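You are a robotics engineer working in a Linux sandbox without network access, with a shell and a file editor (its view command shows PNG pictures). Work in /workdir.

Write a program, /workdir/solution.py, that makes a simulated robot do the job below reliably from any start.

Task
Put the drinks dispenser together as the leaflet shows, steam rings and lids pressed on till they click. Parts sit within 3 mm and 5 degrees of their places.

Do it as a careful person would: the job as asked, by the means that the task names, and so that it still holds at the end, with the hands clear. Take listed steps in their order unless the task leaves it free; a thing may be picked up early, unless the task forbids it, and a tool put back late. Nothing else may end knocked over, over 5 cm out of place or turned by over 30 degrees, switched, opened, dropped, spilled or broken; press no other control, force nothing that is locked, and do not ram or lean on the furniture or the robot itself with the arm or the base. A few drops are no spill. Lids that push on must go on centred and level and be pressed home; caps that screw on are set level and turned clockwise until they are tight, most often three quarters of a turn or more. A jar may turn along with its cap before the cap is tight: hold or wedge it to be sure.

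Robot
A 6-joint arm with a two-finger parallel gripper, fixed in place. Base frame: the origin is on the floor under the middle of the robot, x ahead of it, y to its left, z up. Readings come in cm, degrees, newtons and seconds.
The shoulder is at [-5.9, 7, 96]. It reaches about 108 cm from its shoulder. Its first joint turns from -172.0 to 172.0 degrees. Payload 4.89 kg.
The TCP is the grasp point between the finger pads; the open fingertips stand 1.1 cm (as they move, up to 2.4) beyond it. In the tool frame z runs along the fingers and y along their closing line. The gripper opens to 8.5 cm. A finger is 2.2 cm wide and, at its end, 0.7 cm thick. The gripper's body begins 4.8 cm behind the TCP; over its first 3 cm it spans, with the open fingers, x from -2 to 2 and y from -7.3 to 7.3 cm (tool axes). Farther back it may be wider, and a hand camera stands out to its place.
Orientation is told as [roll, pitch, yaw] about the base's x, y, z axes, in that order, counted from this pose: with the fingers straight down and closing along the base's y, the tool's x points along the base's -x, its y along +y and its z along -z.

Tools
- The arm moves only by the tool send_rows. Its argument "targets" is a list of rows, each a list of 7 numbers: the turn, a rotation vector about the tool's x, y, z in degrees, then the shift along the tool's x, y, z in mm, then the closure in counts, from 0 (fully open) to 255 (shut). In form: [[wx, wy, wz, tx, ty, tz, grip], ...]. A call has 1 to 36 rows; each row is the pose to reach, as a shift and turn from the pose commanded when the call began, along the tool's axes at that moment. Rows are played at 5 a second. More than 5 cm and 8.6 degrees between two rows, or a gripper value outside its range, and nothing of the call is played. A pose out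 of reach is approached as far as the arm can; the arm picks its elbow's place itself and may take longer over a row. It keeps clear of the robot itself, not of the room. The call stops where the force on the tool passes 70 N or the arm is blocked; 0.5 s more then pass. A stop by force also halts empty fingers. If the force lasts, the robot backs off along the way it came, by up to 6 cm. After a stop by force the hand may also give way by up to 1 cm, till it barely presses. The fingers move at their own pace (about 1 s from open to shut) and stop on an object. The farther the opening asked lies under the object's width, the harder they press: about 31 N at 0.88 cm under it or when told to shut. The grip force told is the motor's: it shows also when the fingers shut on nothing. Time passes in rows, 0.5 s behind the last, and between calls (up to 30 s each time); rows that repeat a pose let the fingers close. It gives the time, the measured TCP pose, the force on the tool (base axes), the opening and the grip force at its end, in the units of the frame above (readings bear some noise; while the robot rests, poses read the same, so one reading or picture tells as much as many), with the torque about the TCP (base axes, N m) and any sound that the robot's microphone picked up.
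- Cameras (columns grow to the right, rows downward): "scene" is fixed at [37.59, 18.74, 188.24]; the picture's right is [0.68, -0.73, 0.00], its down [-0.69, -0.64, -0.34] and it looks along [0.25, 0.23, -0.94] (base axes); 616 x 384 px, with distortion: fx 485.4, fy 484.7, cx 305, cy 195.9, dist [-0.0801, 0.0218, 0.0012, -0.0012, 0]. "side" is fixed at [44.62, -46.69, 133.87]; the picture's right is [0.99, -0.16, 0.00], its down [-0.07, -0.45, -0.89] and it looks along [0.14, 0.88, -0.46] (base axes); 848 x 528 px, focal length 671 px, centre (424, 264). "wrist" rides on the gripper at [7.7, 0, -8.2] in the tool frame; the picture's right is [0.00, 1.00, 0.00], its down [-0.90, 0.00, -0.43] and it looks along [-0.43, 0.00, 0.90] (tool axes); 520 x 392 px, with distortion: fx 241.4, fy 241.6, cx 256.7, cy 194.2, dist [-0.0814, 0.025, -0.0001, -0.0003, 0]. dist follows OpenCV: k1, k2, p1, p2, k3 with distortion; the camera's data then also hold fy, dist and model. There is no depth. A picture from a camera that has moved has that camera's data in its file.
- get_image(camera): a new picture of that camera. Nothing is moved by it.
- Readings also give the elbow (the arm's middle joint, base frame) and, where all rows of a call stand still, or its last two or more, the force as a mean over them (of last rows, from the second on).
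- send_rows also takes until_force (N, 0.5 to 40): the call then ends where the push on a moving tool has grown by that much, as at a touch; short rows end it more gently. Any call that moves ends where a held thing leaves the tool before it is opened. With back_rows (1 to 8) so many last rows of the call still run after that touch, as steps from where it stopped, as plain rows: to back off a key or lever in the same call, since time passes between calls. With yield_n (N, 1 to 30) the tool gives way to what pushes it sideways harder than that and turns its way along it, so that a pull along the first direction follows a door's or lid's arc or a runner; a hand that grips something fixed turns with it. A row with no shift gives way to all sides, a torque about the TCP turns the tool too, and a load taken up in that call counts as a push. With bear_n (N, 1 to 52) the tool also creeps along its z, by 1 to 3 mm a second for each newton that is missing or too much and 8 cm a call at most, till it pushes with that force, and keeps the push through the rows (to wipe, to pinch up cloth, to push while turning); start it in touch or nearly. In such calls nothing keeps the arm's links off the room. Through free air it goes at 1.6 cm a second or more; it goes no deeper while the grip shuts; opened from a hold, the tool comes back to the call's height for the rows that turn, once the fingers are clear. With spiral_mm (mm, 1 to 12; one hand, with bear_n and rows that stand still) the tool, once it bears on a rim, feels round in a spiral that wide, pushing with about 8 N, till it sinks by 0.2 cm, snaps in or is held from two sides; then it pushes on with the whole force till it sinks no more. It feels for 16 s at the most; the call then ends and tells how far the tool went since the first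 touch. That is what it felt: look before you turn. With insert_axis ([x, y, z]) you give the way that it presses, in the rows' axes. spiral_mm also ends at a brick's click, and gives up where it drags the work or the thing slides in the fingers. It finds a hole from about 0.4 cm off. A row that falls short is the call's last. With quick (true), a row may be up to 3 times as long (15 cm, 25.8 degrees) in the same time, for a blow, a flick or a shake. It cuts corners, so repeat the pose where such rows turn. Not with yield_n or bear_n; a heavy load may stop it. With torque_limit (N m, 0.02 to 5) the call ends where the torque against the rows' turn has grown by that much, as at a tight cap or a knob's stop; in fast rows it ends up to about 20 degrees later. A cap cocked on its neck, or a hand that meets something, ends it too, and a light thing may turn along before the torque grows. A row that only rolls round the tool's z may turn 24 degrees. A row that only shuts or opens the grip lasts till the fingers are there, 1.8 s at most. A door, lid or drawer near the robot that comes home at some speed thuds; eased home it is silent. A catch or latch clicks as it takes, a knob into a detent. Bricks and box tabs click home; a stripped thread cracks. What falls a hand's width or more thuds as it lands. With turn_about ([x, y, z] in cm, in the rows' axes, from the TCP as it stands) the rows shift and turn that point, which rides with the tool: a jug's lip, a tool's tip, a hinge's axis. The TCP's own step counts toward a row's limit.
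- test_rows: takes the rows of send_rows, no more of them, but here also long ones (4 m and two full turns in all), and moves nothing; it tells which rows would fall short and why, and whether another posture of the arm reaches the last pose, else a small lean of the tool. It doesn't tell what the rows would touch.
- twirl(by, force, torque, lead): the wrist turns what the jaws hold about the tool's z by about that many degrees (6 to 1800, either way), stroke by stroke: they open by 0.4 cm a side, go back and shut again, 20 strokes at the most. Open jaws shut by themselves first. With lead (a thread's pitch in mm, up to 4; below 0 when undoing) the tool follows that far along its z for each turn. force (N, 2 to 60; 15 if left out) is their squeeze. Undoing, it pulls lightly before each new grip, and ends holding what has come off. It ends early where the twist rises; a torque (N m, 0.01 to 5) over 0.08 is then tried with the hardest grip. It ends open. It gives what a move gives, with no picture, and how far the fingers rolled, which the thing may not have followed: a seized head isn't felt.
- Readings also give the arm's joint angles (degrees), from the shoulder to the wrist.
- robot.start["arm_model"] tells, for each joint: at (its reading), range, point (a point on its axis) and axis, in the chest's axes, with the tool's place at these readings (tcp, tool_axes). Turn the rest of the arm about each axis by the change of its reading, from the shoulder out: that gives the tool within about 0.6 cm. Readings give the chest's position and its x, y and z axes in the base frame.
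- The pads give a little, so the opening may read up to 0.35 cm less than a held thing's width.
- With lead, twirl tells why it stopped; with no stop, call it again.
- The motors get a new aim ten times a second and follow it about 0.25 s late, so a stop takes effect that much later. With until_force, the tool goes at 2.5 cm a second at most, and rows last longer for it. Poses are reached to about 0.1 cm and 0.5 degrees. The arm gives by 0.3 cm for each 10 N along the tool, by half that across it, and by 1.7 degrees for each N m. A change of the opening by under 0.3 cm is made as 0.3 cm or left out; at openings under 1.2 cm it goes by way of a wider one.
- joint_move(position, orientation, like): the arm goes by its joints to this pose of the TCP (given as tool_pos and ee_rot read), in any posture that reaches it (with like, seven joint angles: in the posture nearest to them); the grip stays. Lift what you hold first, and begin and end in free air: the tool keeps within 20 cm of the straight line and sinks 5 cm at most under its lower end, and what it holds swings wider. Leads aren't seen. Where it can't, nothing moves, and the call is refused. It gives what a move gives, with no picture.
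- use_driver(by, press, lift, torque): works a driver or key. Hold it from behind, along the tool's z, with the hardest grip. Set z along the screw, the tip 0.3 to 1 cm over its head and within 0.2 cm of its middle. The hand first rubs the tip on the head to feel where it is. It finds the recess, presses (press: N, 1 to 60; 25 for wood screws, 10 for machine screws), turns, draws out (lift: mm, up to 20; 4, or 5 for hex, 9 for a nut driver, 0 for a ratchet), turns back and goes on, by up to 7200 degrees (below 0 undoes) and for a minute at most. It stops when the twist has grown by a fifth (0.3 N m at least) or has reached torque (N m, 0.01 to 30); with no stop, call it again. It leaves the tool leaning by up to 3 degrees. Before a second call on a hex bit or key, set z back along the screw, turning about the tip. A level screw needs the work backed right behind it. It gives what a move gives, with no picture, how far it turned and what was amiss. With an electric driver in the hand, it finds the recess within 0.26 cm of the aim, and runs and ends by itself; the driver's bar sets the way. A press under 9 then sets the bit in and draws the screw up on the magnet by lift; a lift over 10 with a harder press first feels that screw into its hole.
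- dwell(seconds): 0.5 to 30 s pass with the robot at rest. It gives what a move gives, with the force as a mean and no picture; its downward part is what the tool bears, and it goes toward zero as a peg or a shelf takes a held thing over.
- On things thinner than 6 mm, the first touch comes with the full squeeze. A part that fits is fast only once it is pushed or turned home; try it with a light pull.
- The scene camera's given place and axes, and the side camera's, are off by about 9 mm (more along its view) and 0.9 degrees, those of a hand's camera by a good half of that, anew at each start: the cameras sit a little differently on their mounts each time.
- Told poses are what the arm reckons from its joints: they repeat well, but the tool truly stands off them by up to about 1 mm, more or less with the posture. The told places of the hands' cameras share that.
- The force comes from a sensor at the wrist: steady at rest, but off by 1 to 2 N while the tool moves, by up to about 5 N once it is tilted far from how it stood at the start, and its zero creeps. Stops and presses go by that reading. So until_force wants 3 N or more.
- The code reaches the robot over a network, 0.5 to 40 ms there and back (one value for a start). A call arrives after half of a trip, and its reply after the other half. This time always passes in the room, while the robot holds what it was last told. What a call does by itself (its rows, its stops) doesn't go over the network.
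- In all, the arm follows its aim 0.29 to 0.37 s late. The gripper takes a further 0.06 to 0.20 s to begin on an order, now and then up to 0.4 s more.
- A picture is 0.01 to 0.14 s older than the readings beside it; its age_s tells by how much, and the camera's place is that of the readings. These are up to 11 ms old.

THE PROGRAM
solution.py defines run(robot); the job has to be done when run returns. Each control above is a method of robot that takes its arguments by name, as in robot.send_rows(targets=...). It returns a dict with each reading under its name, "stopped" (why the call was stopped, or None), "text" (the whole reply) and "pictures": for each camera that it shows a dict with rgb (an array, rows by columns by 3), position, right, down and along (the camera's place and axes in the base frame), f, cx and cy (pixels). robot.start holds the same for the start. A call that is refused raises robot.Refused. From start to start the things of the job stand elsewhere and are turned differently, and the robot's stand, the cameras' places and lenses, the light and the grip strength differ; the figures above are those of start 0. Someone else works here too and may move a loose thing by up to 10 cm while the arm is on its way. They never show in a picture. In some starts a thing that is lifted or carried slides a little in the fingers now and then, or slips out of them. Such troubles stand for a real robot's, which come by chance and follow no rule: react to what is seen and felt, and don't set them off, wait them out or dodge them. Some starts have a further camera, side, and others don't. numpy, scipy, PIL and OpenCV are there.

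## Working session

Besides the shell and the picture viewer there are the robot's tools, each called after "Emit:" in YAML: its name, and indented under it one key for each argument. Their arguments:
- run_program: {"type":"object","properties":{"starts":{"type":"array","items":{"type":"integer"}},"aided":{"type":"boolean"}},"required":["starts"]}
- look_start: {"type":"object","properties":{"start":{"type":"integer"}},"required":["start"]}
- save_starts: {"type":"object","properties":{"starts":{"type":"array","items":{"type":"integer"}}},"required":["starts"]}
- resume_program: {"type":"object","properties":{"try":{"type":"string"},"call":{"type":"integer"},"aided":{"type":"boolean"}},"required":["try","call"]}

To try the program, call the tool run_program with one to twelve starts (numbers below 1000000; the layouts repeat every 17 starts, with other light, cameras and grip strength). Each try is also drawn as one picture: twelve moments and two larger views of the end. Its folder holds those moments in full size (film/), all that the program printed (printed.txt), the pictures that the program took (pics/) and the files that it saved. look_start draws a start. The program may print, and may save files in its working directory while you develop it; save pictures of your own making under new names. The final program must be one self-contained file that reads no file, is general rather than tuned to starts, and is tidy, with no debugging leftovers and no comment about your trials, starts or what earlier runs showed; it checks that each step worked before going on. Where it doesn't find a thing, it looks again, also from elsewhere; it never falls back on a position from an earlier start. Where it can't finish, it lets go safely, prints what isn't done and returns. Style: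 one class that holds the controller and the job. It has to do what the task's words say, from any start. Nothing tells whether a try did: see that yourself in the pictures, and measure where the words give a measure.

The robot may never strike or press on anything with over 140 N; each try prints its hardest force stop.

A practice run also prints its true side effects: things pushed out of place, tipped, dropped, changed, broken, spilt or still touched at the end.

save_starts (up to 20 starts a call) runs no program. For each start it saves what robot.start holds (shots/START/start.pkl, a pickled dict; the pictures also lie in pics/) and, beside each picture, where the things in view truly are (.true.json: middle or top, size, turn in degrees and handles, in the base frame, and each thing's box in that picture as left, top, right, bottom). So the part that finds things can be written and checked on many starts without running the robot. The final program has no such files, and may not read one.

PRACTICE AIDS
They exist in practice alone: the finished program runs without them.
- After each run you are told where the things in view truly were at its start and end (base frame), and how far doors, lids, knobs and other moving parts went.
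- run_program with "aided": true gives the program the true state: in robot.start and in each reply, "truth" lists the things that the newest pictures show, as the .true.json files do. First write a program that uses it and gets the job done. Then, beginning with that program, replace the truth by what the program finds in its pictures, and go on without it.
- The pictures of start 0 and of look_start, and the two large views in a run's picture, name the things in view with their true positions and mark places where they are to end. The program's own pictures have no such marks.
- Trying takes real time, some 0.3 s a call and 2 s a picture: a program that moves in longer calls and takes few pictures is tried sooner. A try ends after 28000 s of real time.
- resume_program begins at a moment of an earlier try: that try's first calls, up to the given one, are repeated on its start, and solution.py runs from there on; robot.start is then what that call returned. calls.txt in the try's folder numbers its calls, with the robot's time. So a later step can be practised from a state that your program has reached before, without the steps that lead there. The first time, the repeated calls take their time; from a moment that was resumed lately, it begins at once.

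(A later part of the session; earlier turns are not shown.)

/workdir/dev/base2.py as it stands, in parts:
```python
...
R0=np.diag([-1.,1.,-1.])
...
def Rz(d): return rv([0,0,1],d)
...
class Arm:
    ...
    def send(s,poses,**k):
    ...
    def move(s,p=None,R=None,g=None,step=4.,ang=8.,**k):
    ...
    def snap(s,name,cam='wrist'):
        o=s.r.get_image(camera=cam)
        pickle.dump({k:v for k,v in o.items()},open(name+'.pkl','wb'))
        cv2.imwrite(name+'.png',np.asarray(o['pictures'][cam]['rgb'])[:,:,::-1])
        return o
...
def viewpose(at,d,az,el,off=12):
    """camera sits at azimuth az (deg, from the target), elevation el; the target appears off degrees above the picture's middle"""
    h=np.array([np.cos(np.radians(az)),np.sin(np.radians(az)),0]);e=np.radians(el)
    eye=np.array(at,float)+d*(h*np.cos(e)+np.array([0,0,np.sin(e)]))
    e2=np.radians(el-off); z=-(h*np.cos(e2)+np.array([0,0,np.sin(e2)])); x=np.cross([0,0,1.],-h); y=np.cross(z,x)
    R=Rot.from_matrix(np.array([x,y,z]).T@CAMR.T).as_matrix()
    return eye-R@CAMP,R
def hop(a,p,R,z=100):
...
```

```bash
cd /workdir; cat > dev/sheet.py <<'EOF'
import sys,cv2,numpy as np,os
def sheet(files,cols,crop=None,scale=1.,out='/tmp/a.png',gamma=1.):
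    s=[]
    for f in files:
        i=cv2.imread(f) if isinstance(f,str) else f
        if crop: i=i[crop[1]:crop[3],crop[0]:crop[2]]
        i=cv2.resize(i,None,fx=scale,fy=scale,interpolation=cv2.INTER_CUBIC if scale>1 else cv2.INTER_AREA)
        if gamma!=1: i=(255*(i/255.)**gamma).astype(np.uint8)
        if isinstance(f,str): cv2.putText(i,os.path.basename(f)[:-4],(3,14),0,.5,(0,255,255),1)
        s.append(i)
    H=max(i.shape[0] for i in s);W=max(i.shape[1] for i in s)
    s=[cv2.copyMakeBorder(i,0,H-i.shape[0],0,W-i.shape[1],cv2.BORDER_CONSTANT) for i in s]
    while len(s)%cols: s.append(s[0]*0)
    cv2.imwrite(out,np.vstack([np.hstack(s[i:i+cols]) for i in range(0,len(s),cols)]))
EOF
cd dev; python3 -c "
from sheet import *;import glob
D='../runs/007_start0/'
sheet([D+f'g{i}.png' for i in range(3)],3,(200,0,700,528),1,'/tmp/g.png',.6)
f=sorted(glob.glob(D+'[0-9]*.png'));print([os.path.basename(x) for x in f])
sheet(f[:12],3,(0,0,520,280),1,'/tmp/a.png',.65)
"
```

```text
['00body.png', '01body.png', '02body.png', '03body.png', '04body.png', '05body.png', '06body.png', '07bayR.png', '08bayR.png', '09bayL.png', '11top.png', '12top.png', '13pan.png', '14pan.png', '15pan.png', '17grid.png', '18noz.png', '19noz.png', '20noz.png', '21fun.png', '22fun.png', '23fun.png', '24ring.png', '25ring.png', '27can.png', '28can.png', '30sti.png', '31sti.png', '32sti.png', '33sti.png', '34lid.png', '35lid.png', '36lid.png', '37lid.png']
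```

View /tmp/g.png

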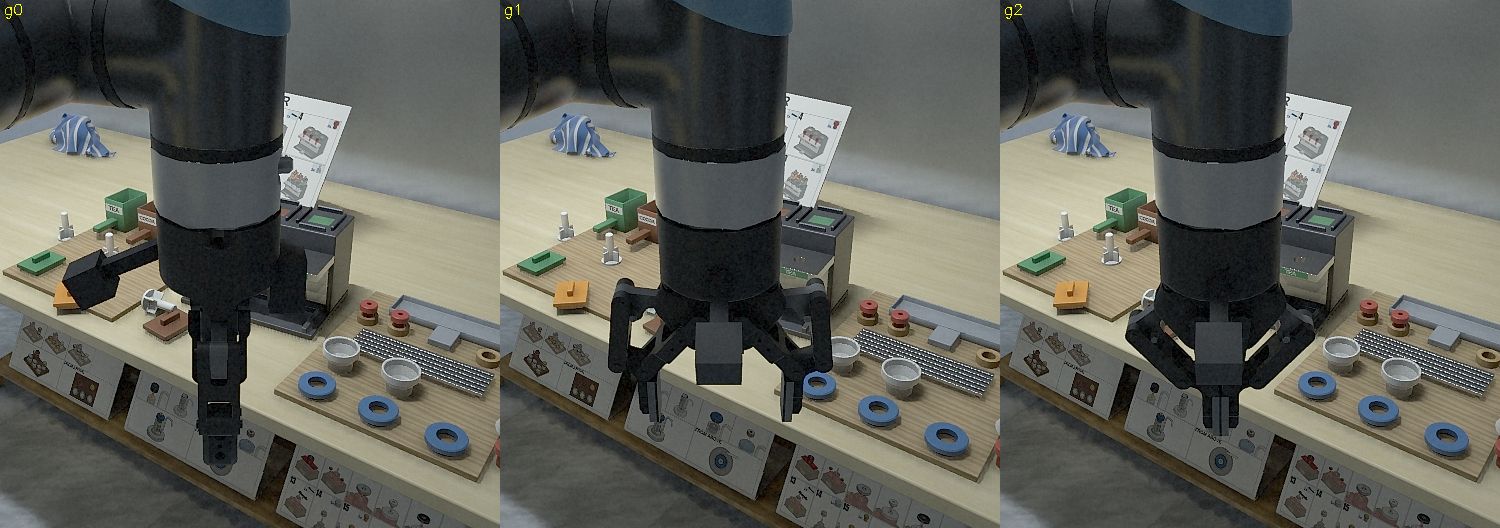

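View /tmp/a.png

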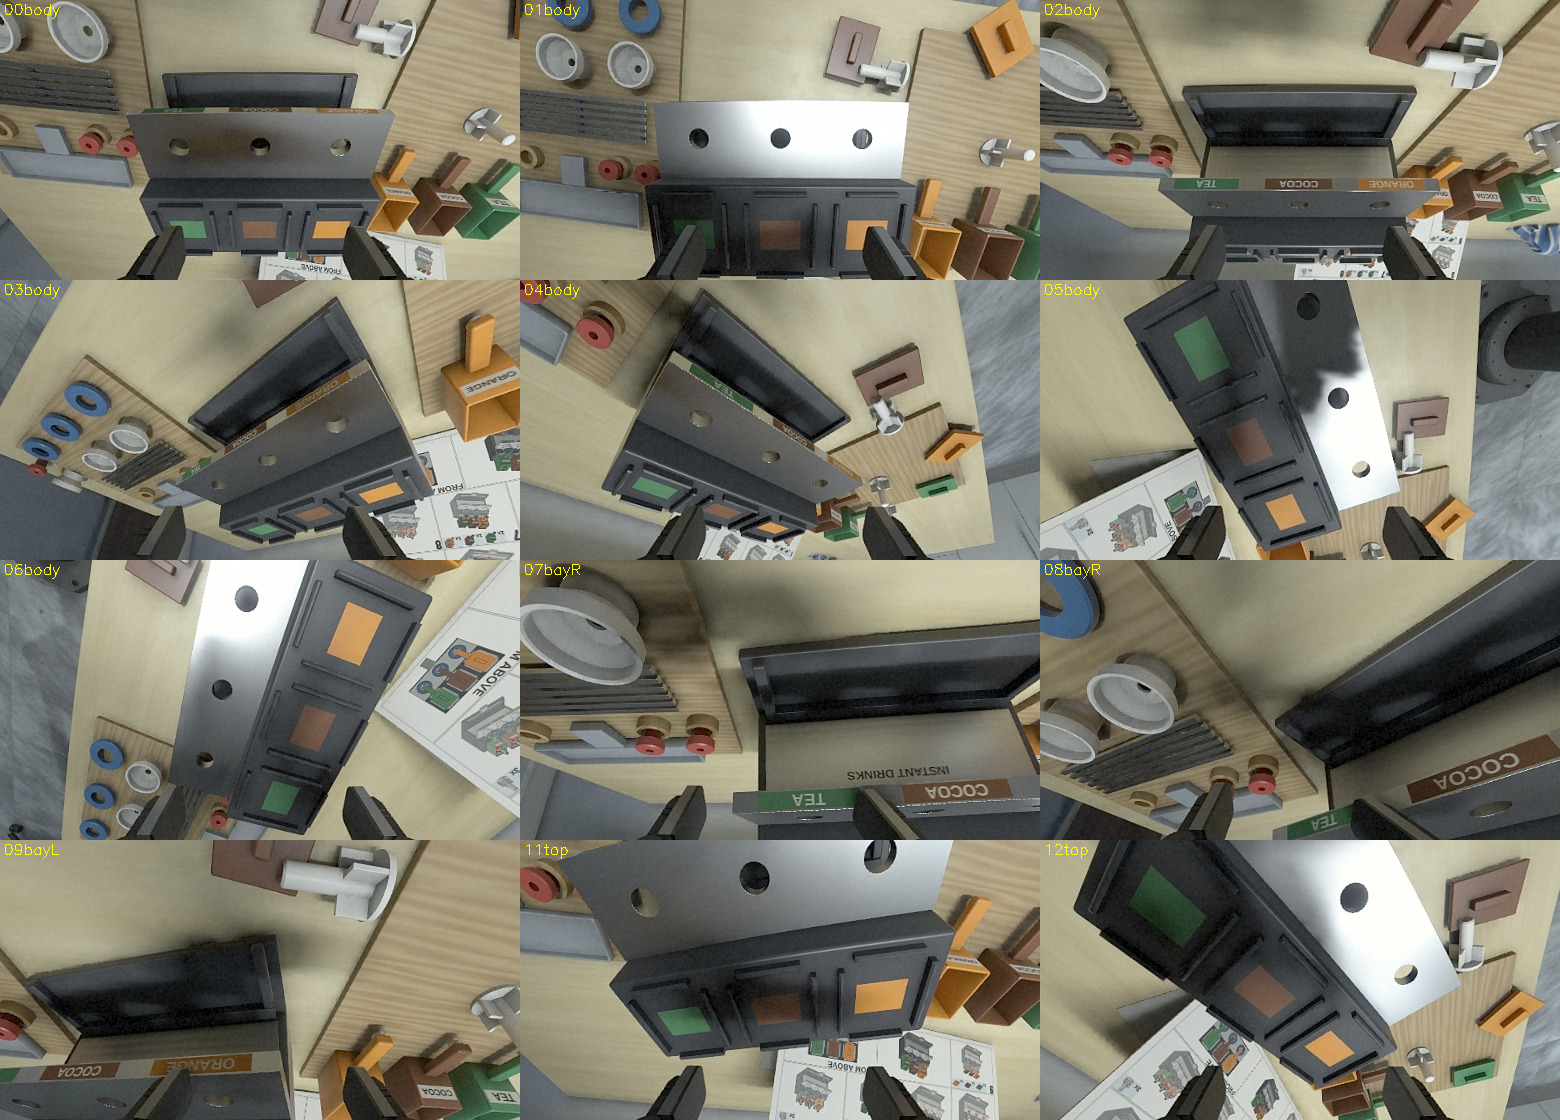

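```bash
cd /workdir/dev; python3 -c "
from sheet import *;import glob
D='../runs/007_start0/'
f=sorted(glob.glob(D+'[0-9]*.png'))
sheet(f[12:16],2,(60,20,460,240),2,'/tmp/g.png',.7)
sheet(f[16:],5,(180,60,340,220),2,'/tmp/a.png',.7)
"
```

```text
(no output)
```

View /tmp/g.png

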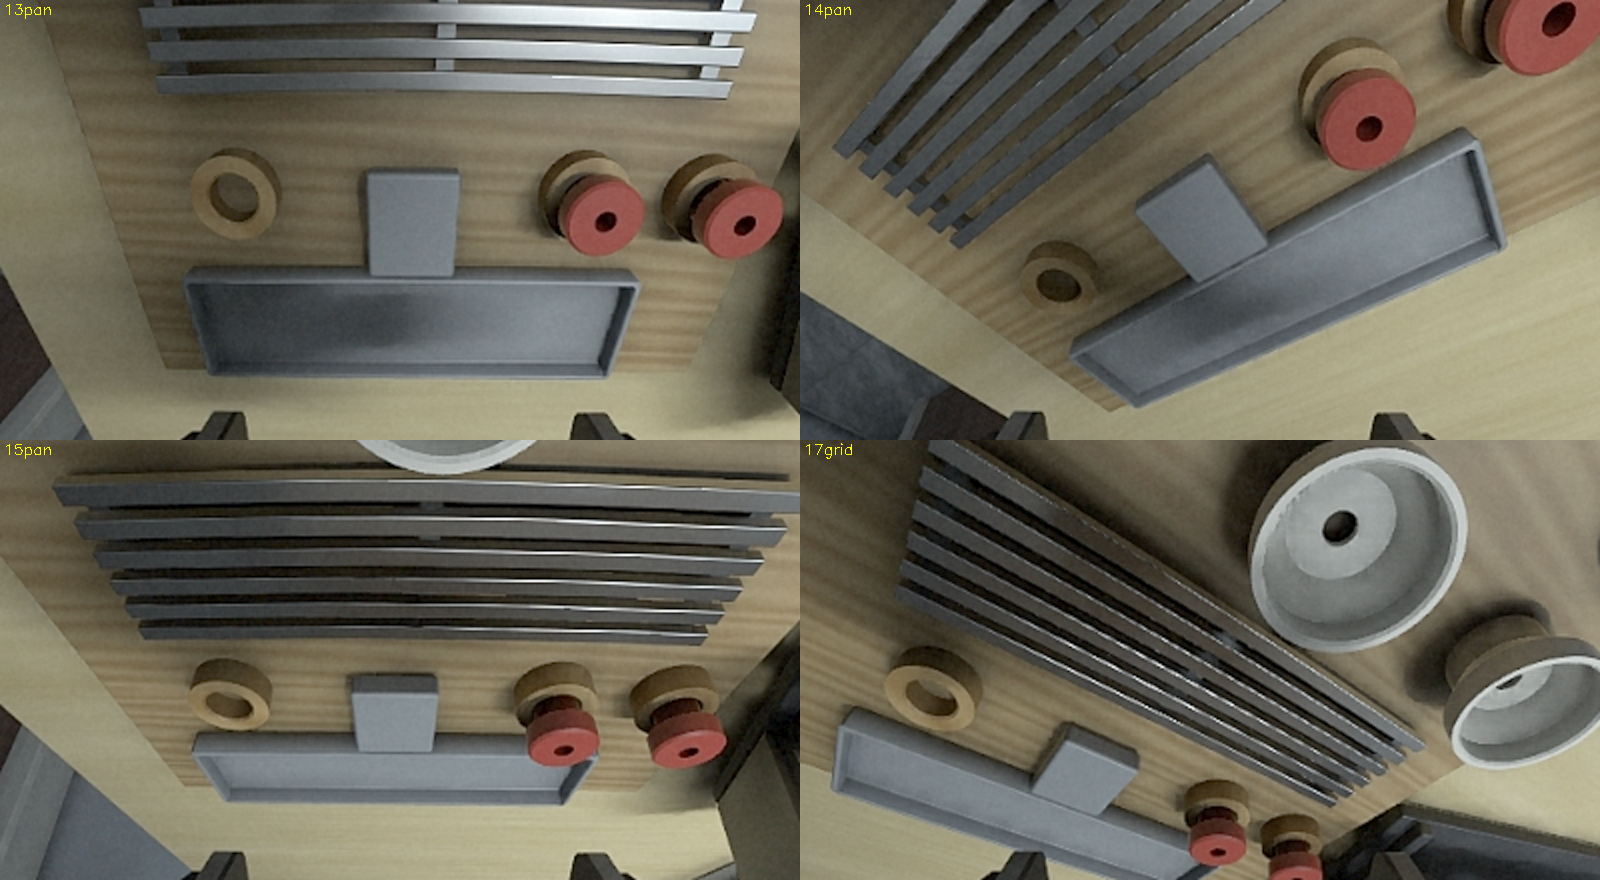

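View /tmp/a.png

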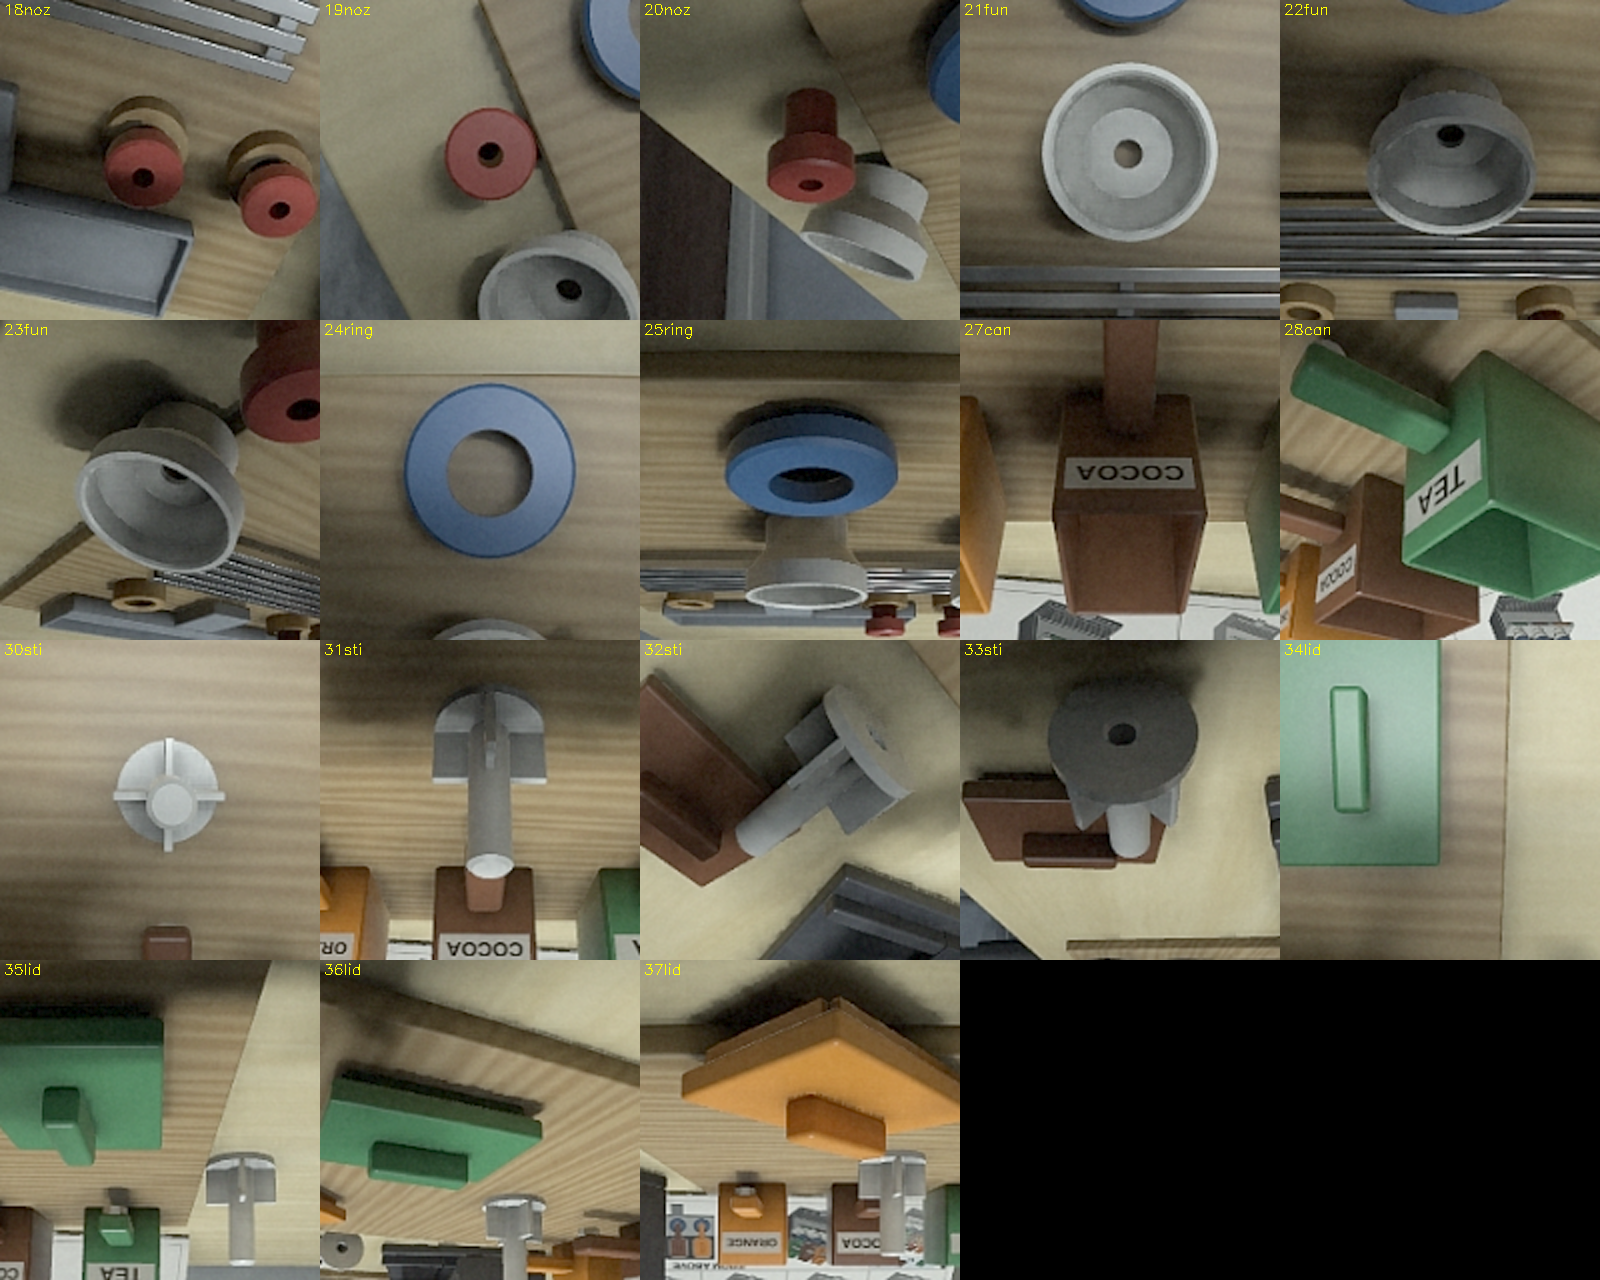

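```bash
cd /workdir; cat dev/base2.py > solution.py; cat >> solution.py <<'EOF'
def run(robot):
    a=Arm(robot)
    a.move([50,30,108],Rz(45)@R0)
    V=[('body',[64,47,84],26,232,60),('body',[64,47,84],26,232,88),('body',[63,46,79],27,232,35),('body',[63,46,81],28,190,45),('body',[63,46,81],28,275,45),
       ('body',[66,50,86],24,300,75),('body',[66,50,86],24,160,75),('body',[66,50,86],26,340,70),('body',[66,50,86],26,120,70),
       ('bay',[63,46,78],22,232,20),('bay',[71,40,76],20,225,30),('bay',[70,39,76],20,190,32),('bay',[55,51,76],19,232,35),('bay',[55,51,76],19,270,25),
       ('top',[66,51,89],18,232,80),('top',[68,53,89],16,232,55),('top',[68,53,89],17,290,60),('top',[62,58,89],15,232,30),('top',[74,48,89],15,300,30),
       ('pan',[91,32,76],19,225,65),('pan',[91,32,76],19,190,55),('pan',[88,30,76],18,225,40),('pan',[95,25,76],17,280,25),
       ('grid',[83,26,76],19,225,80),('grid',[84,27,76],17,260,50),('grid',[91,20,76],15,290,22),
       ('noz',[84,36,77],17,240,60),('noz',[87,7.4,76],14,200,85),('noz',[87,7.4,76],14,200,30),('noz',[87,7.4,76],14,240,12),
       ('fun',[79.5,22.2,77],14,225,88),('fun',[79.5,22.2,77],15,225,45),('fun',[90.6,11.6,76],15,260,30),('fun',[79.5,22.2,77],16,200,18),
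       ('ring',[74.7,17.4,76],14,225,88),('ring',[74.7,17.4,76],14,225,25),('ring',[74.7,17.4,76],14,225,0),
       ('can',[48,74,79],20,225,72),('can',[49,75,79],18,225,45),('can',[42,81,79],19,170,35),('can',[41,80,78],18,150,10),('can',[44,83,79],18,210,62),
       ('sti',[40.9,67,78],15,225,85),('sti',[40.9,67,78],15,225,35),('sti',[40.9,67,78],15,200,20),('sti',[48.9,48.3,76],15,180,50),('sti',[48.9,48.3,76],14,130,30),
       ('lid',[28.5,68,76],15,225,88),('lid',[28.5,68,76],15,225,30),('lid',[28.5,68,76],15,160,25),('lid',[28.5,68,76],15,225,2),('lid',[36,55,76],15,225,-3)]
    for k,(n,at,d,az,el) in enumerate(V):
        p,R=viewpose(at,d,az,el,12 if el>15 else 0)
        if hop(a,p,R,z=99):
            a.send([(a.p,a.R,0)]*2); a.snap(f'{k:02d}{n}')
EOF
cat > dev/cam.py <<'EOF'
import numpy as np,cv2,pickle
from scipy.spatial.transform import Rotation as Rot
class Cam:
    def __init__(s,pic,d=np.zeros(6)):
        s.pic=pic; s.rgb=np.asarray(pic['rgb'])
        s.R0=Rot.from_matrix(np.array([pic['right'],pic['down'],pic['along']],float).T).as_matrix(); s.p0=np.array(pic['position'],float)
        s.K=np.array([[pic['f'],0,pic['cx']],[0,pic.get('fy',pic['f']),pic['cy']],[0,0,1.]]); s.dist=np.array(pic.get('dist',np.zeros(5)),float)
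        s.fix(d)
    def fix(s,d):
        s.R=s.R0@Rot.from_rotvec(d[3:6]).as_matrix(); s.p=s.p0+s.R0@d[:3]
    def norm(s,uv): return cv2.undistortPointsIter(np.asarray(uv,float).reshape(-1,1,2),s.K,s.dist,None,None,(3,20,1e-9)).reshape(-1,2)
    def rays(s,uv):
        n=s.norm(uv); d=np.c_[n,np.ones(len(n))]@s.R.T; return d/np.linalg.norm(d,axis=1)[:,None]
    def proj(s,X):
        c=(np.asarray(X,float)-s.p)@s.R; x=c[...,0]/c[...,2]; y=c[...,1]/c[...,2]; r=x*x+y*y; k1,k2,p1,p2,k3=s.dist
        g=1+r*(k1+r*k2)
        return np.stack([s.K[0,0]*(x*g+2*p1*x*y+p2*(r+2*x*x))+s.K[0,2],s.K[1,1]*(y*g+p1*(r+2*y*y)+2*p2*x*y)+s.K[1,2]],-1)
    def onz(s,uv,z):
        d=s.rays(uv); return s.p+d*((z-s.p[2])/d[:,2])[:,None]
def load(f,d=np.zeros(6),cam='wrist'):
    o=pickle.load(open(f,'rb')); c=Cam(o['pictures'][cam],d); c.o=o; return c
EOF
```

```text
(no output)
```

Emit:
run_program:
  starts: [0]

```text
start 0: the program ran to its end; ended at 265 s after 220 calls; force stops 0; side effects: none; picture: runs/008_start0/film.png
truly, at the start (base frame, cm): drinks dispenser body middle [66.8, 50.3, 81.9], turned -38.0 degrees; drip pan middle [92.5, 33.8, 75.7], turned -45.0 degrees; drip grid middle [84.3, 27.0, 75.5], turned -45.0 degrees; red nozzle middle [81.2, 39.5, 76.6], turned -45.0 degrees; mixing funnel middle [73.1, 28.6, 76.7], turned -45.0 degrees; orange canister middle [55.2, 68.6, 78.3], turned -45.0 degrees; powder stirrer middle [31.9, 80.8, 76.8], turned -39.0 degrees; red nozzle middle [84.9, 35.8, 76.6], turned -45.0 degrees; mixing funnel middle [79.5, 22.2, 76.7], turned -45.0 degrees; cocoa canister middle [48.8, 75.0, 78.3], turned -45.0 degrees; powder stirrer middle [40.9, 67.0, 77.8], turned -45.0 degrees; red nozzle middle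 [86.9, 7.4, 75.6], turned 99.0 degrees; mixing funnel middle [90.6, 11.6, 76.3], turned -129.0 degrees; tea canister middle [42.4, 81.3, 78.3], turned -45.0 degrees; powder stirrer middle [48.9, 48.3, 76.0], turned -132.0 degrees; steam ring middle [68.3, 23.8, 75.7], turned -45.0 degrees
truly, at the end (base frame, cm): drinks dispenser body middle [70.3, 55.3, 81.9], turned -38.0 degrees; drip pan middle [92.5, 33.8, 75.7], turned -45.0 degrees; drip grid middle [84.3, 27.0, 75.5], turned -45.0 degrees; red nozzle middle [81.2, 39.5, 76.6], turned -45.0 degrees; mixing funnel middle [73.1, 28.6, 76.7], turned -45.0 degrees; orange canister middle [55.2, 68.6, 78.3], turned -45.0 degrees; powder stirrer middle [31.9, 80.8, 76.8], turned -39.0 degrees; red nozzle middle [84.9, 35.8, 76.6], turned -45.0 degrees; mixing funnel middle [79.5, 22.2, 76.7], turned -45.0 degrees; cocoa canister middle [48.8, 75.0, 78.3], turned -45.0 degrees; powder stirrer middle [40.9, 67.0, 77.8], turned -45.0 degrees; red nozzle middle [86.9, 7.4, 75.6], turned 99.0 degrees; mixing funnel middle [90.6, 11.6, 76.3], turned -129.0 degrees; tea canister middle [42.4, 81.3, 78.3], turned -45.0 degrees; powder stirrer middle [48.9, 48.3, 76.0], turned -132.0 degrees; steam ring middle [68.3, 23.8, 75.7], turned -45.0 degrees
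STOP None True
no ik [95.72890898 20.86615178 84.11969973]
no ik [91.944814   17.40414486 83.13967235]
no ik [35.30048496 83.29061654 82.64624065]
```

```bash
cd /workdir/dev; cat > ba.py <<'EOF'
from cam import *
import glob,time,sys
def feats(c,sift=cv2.SIFT_create(1500,contrastThreshold=.015)):
    g=cv2.cvtColor(c.rgb,cv2.COLOR_RGB2GRAY)
    g=cv2.createCLAHE(2.,(4,4)).apply(g)
    m=np.full(g.shape,255,np.uint8); m[325:]=0; m[215:,:195]=0; m[215:,330:]=0
    k,d=cv2.SIFT_create(1500,contrastThreshold=.02,enable_precise_upscale=True).detectAndCompute(g,m)
    d=np.sqrt(d/d.sum(1,keepdims=True))
    return np.array([p.pt for p in k]),d.astype(np.float32)
def pairs(C):
    F=[feats(c) for c in C]; out=[]
    for i in range(len(C)):
        for j in range(i):
            S=F[i][1]@F[j][1].T; b=S.argmax(1); s1=S[np.arange(len(S)),b]; back=S.argmax(0); S[np.arange(len(S)),b]=0; s2=S.max(1)
            ok=(back[b]==np.arange(len(S)))&((1-s1)<.6*(1-s2))
            if ok.sum()<5: continue
            out.append((i,j,F[i][0][ok],F[j][0][b[ok]]))
    return out
def resid(C,P,d):
    for c in C: c.fix(d)
    r=[]
    for i,j,a,b in P:
        u=np.c_[a,np.ones(len(a))]@C[i].R.T; v=np.c_[b,np.ones(len(b))]@C[j].R.T; t=C[j].p-C[i].p
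        n1=np.cross(t,v); n2=np.cross(u,t); e=(n1*u).sum(1)
        r.append(241*e/np.sqrt(((n1@C[i].R[:,:2])**2).sum(1)+((n2@C[j].R[:,:2])**2).sum(1)))
    return np.concatenate(r)
def solve(C,P):
    from scipy.optimize import least_squares
    P=[(i,j,C[i].norm(a),C[j].norm(b)) for i,j,a,b in P]
    d=np.zeros(6)
    for s in (4,1.5,.5):
        o=least_squares(lambda x:resid(C,P,x),d,loss='cauchy',f_scale=s,x_scale=[1,1,1,.03,.03,.03]); d=o.x
    r=resid(C,P,d); return d,r
if __name__=='__main__':
    for D in sys.argv[1:]:
        C=[load(f) for f in sorted(glob.glob(D+'/[0-9]*.pkl'))]
        t=time.time();P=pairs(C);print(time.time()-t,len(P))
        for S in [P,P[::2],P[1::2],[p for p in P if p[0]<9],[p for p in P if p[1]>18]]:
            d,r=solve(C,S); print((d[:3]*10).round(2),np.degrees(d[3:]).round(3),len(r),(abs(r)<1).mean().round(2),np.median(abs(r)).round(3))
EOF
python3 ba.py ../runs/008_start0 ../runs/007_start0;python3 -c "
from sheet import *;import glob
D='../runs/008_start0/'
f=sorted(glob.glob(D+'[0-9]*.png'))
sheet(f[7:19],3,(0,0,520,280),1,'/tmp/a.png',.6)
"
```

```text
2.8874595165252686 1080
[ -2.8    5.11 -10.07] [-0.223 -0.406 -0.27 ] 14965 0.14 49.072
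[ -2.61   5.45 -10.03] [-0.169 -0.427 -0.293] 7462 0.13 48.921
[ -3.07   4.96 -10.02] [-0.255 -0.375 -0.254] 7503 0.15 49.315
[-3.19  5.31 -9.59] [-0.155 -0.345 -0.326] 757 0.29 12.639
[ -2.99   5.31 -10.41] [-0.289 -0.278 -0.306] 5774 0.13 52.283
2.3747739791870117 529
[ -2.65   4.93 -10.29] [-0.203 -0.415 -0.324] 6989 0.13 49.802
[ -1.55   5.77 -10.18] [-0.215 -0.552 -0.35 ] 3619 0.13 44.111
[ -3.42   4.82 -10.15] [-0.147 -0.311 -0.317] 3370 0.13 56.984
[-2.46  5.88 -9.48] [-0.109 -0.498 -0.286] 597 0.29 11.661
[ -1.13   6.43 -11.29] [-0.397 -0.238 -0.388] 1356 0.16 46.018
```

View /tmp/a.png

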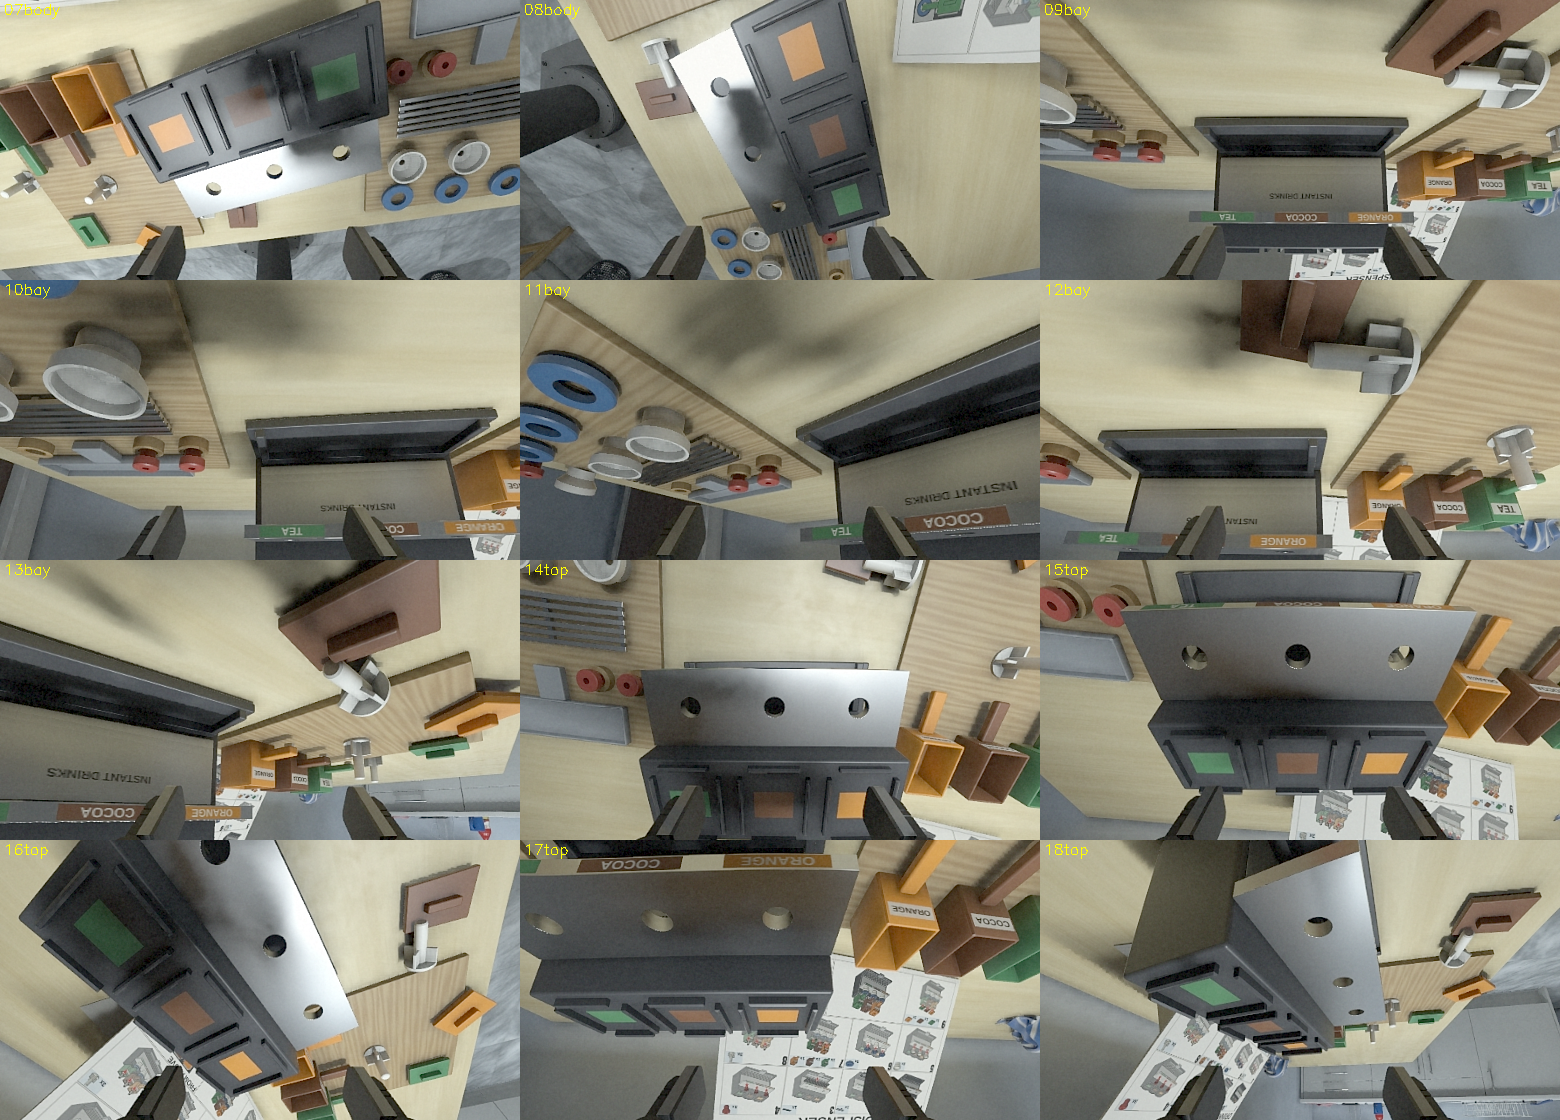

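```bash
cd /workdir/dev; cat > rect.py <<'EOF'
from cam import *
from sheet import *
import glob
D0=np.r_[np.array([-2.8,5.1,-10.07])/10,np.radians([-.223,-.406,-.27])]
def L(n,run='008_start0'): return load(glob.glob(f'../runs/{run}/{n:02d}*.pkl')[0],D0)
def frame(x,y,z,yaw):
    T=np.eye(4);T[:3,:3]=Rot.from_euler('z',yaw,degrees=True).as_matrix();T[:3,3]=x,y,z;return T
def rect(c,T,ax,val,ur,vr,ppc=40,gamma=.6):
    u=np.arange(ur[0],ur[1],1/ppc);v=np.arange(vr[1],vr[0],-1/ppc);U,V=np.meshgrid(u,v);W=U*0+val
    X=np.stack({'z':[U,V,W],'y':[U,W,V],'x':[W,U,V]}[ax],-1)@T[:3,:3].T+T[:3,3]
    m=c.proj(X).astype(np.float32); im=cv2.remap(c.rgb[:,:,::-1].copy(),m[...,0],m[...,1],cv2.INTER_CUBIC)
    im=(255*(im/255.)**gamma).astype(np.uint8)
    for a in range(int(np.ceil(ur[0])),int(ur[1])+1):
        x=int(round((a-ur[0])*ppc)); cv2.putText(im,str(a),(x-4,10),0,.35,(0,255,255))
        for b in range(int(np.ceil(vr[0])),int(vr[1])+1):
            y=int(round((vr[1]-b)*ppc)); cv2.circle(im,(x,y),1,(0,255,255),-1); cv2.putText(im,str(b),(0,y+4),0,.35,(0,255,255))
    return im
EOF
python3 -c "
from rect import *
T=frame(66.8,50.3,74,-38)
sheet([rect(L(1),T,'z',15.2,(-13,13),(-2,9),30),rect(L(1),T,'z',11,(-13,13),(-10,1),30),rect(L(2),T,'y',-8.3,(-13,13),(-1,13),30),rect(L(2),T,'z',.6,(-13,13),(-10,3),30,.45),rect(L(2),T,'y',-.5,(-13,13),(-1,17),30),rect(L(7,'007_start0'),T,'z',1,(0,13),(-10,0),55,.4)],2)
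"
```

```text
(no output)
```

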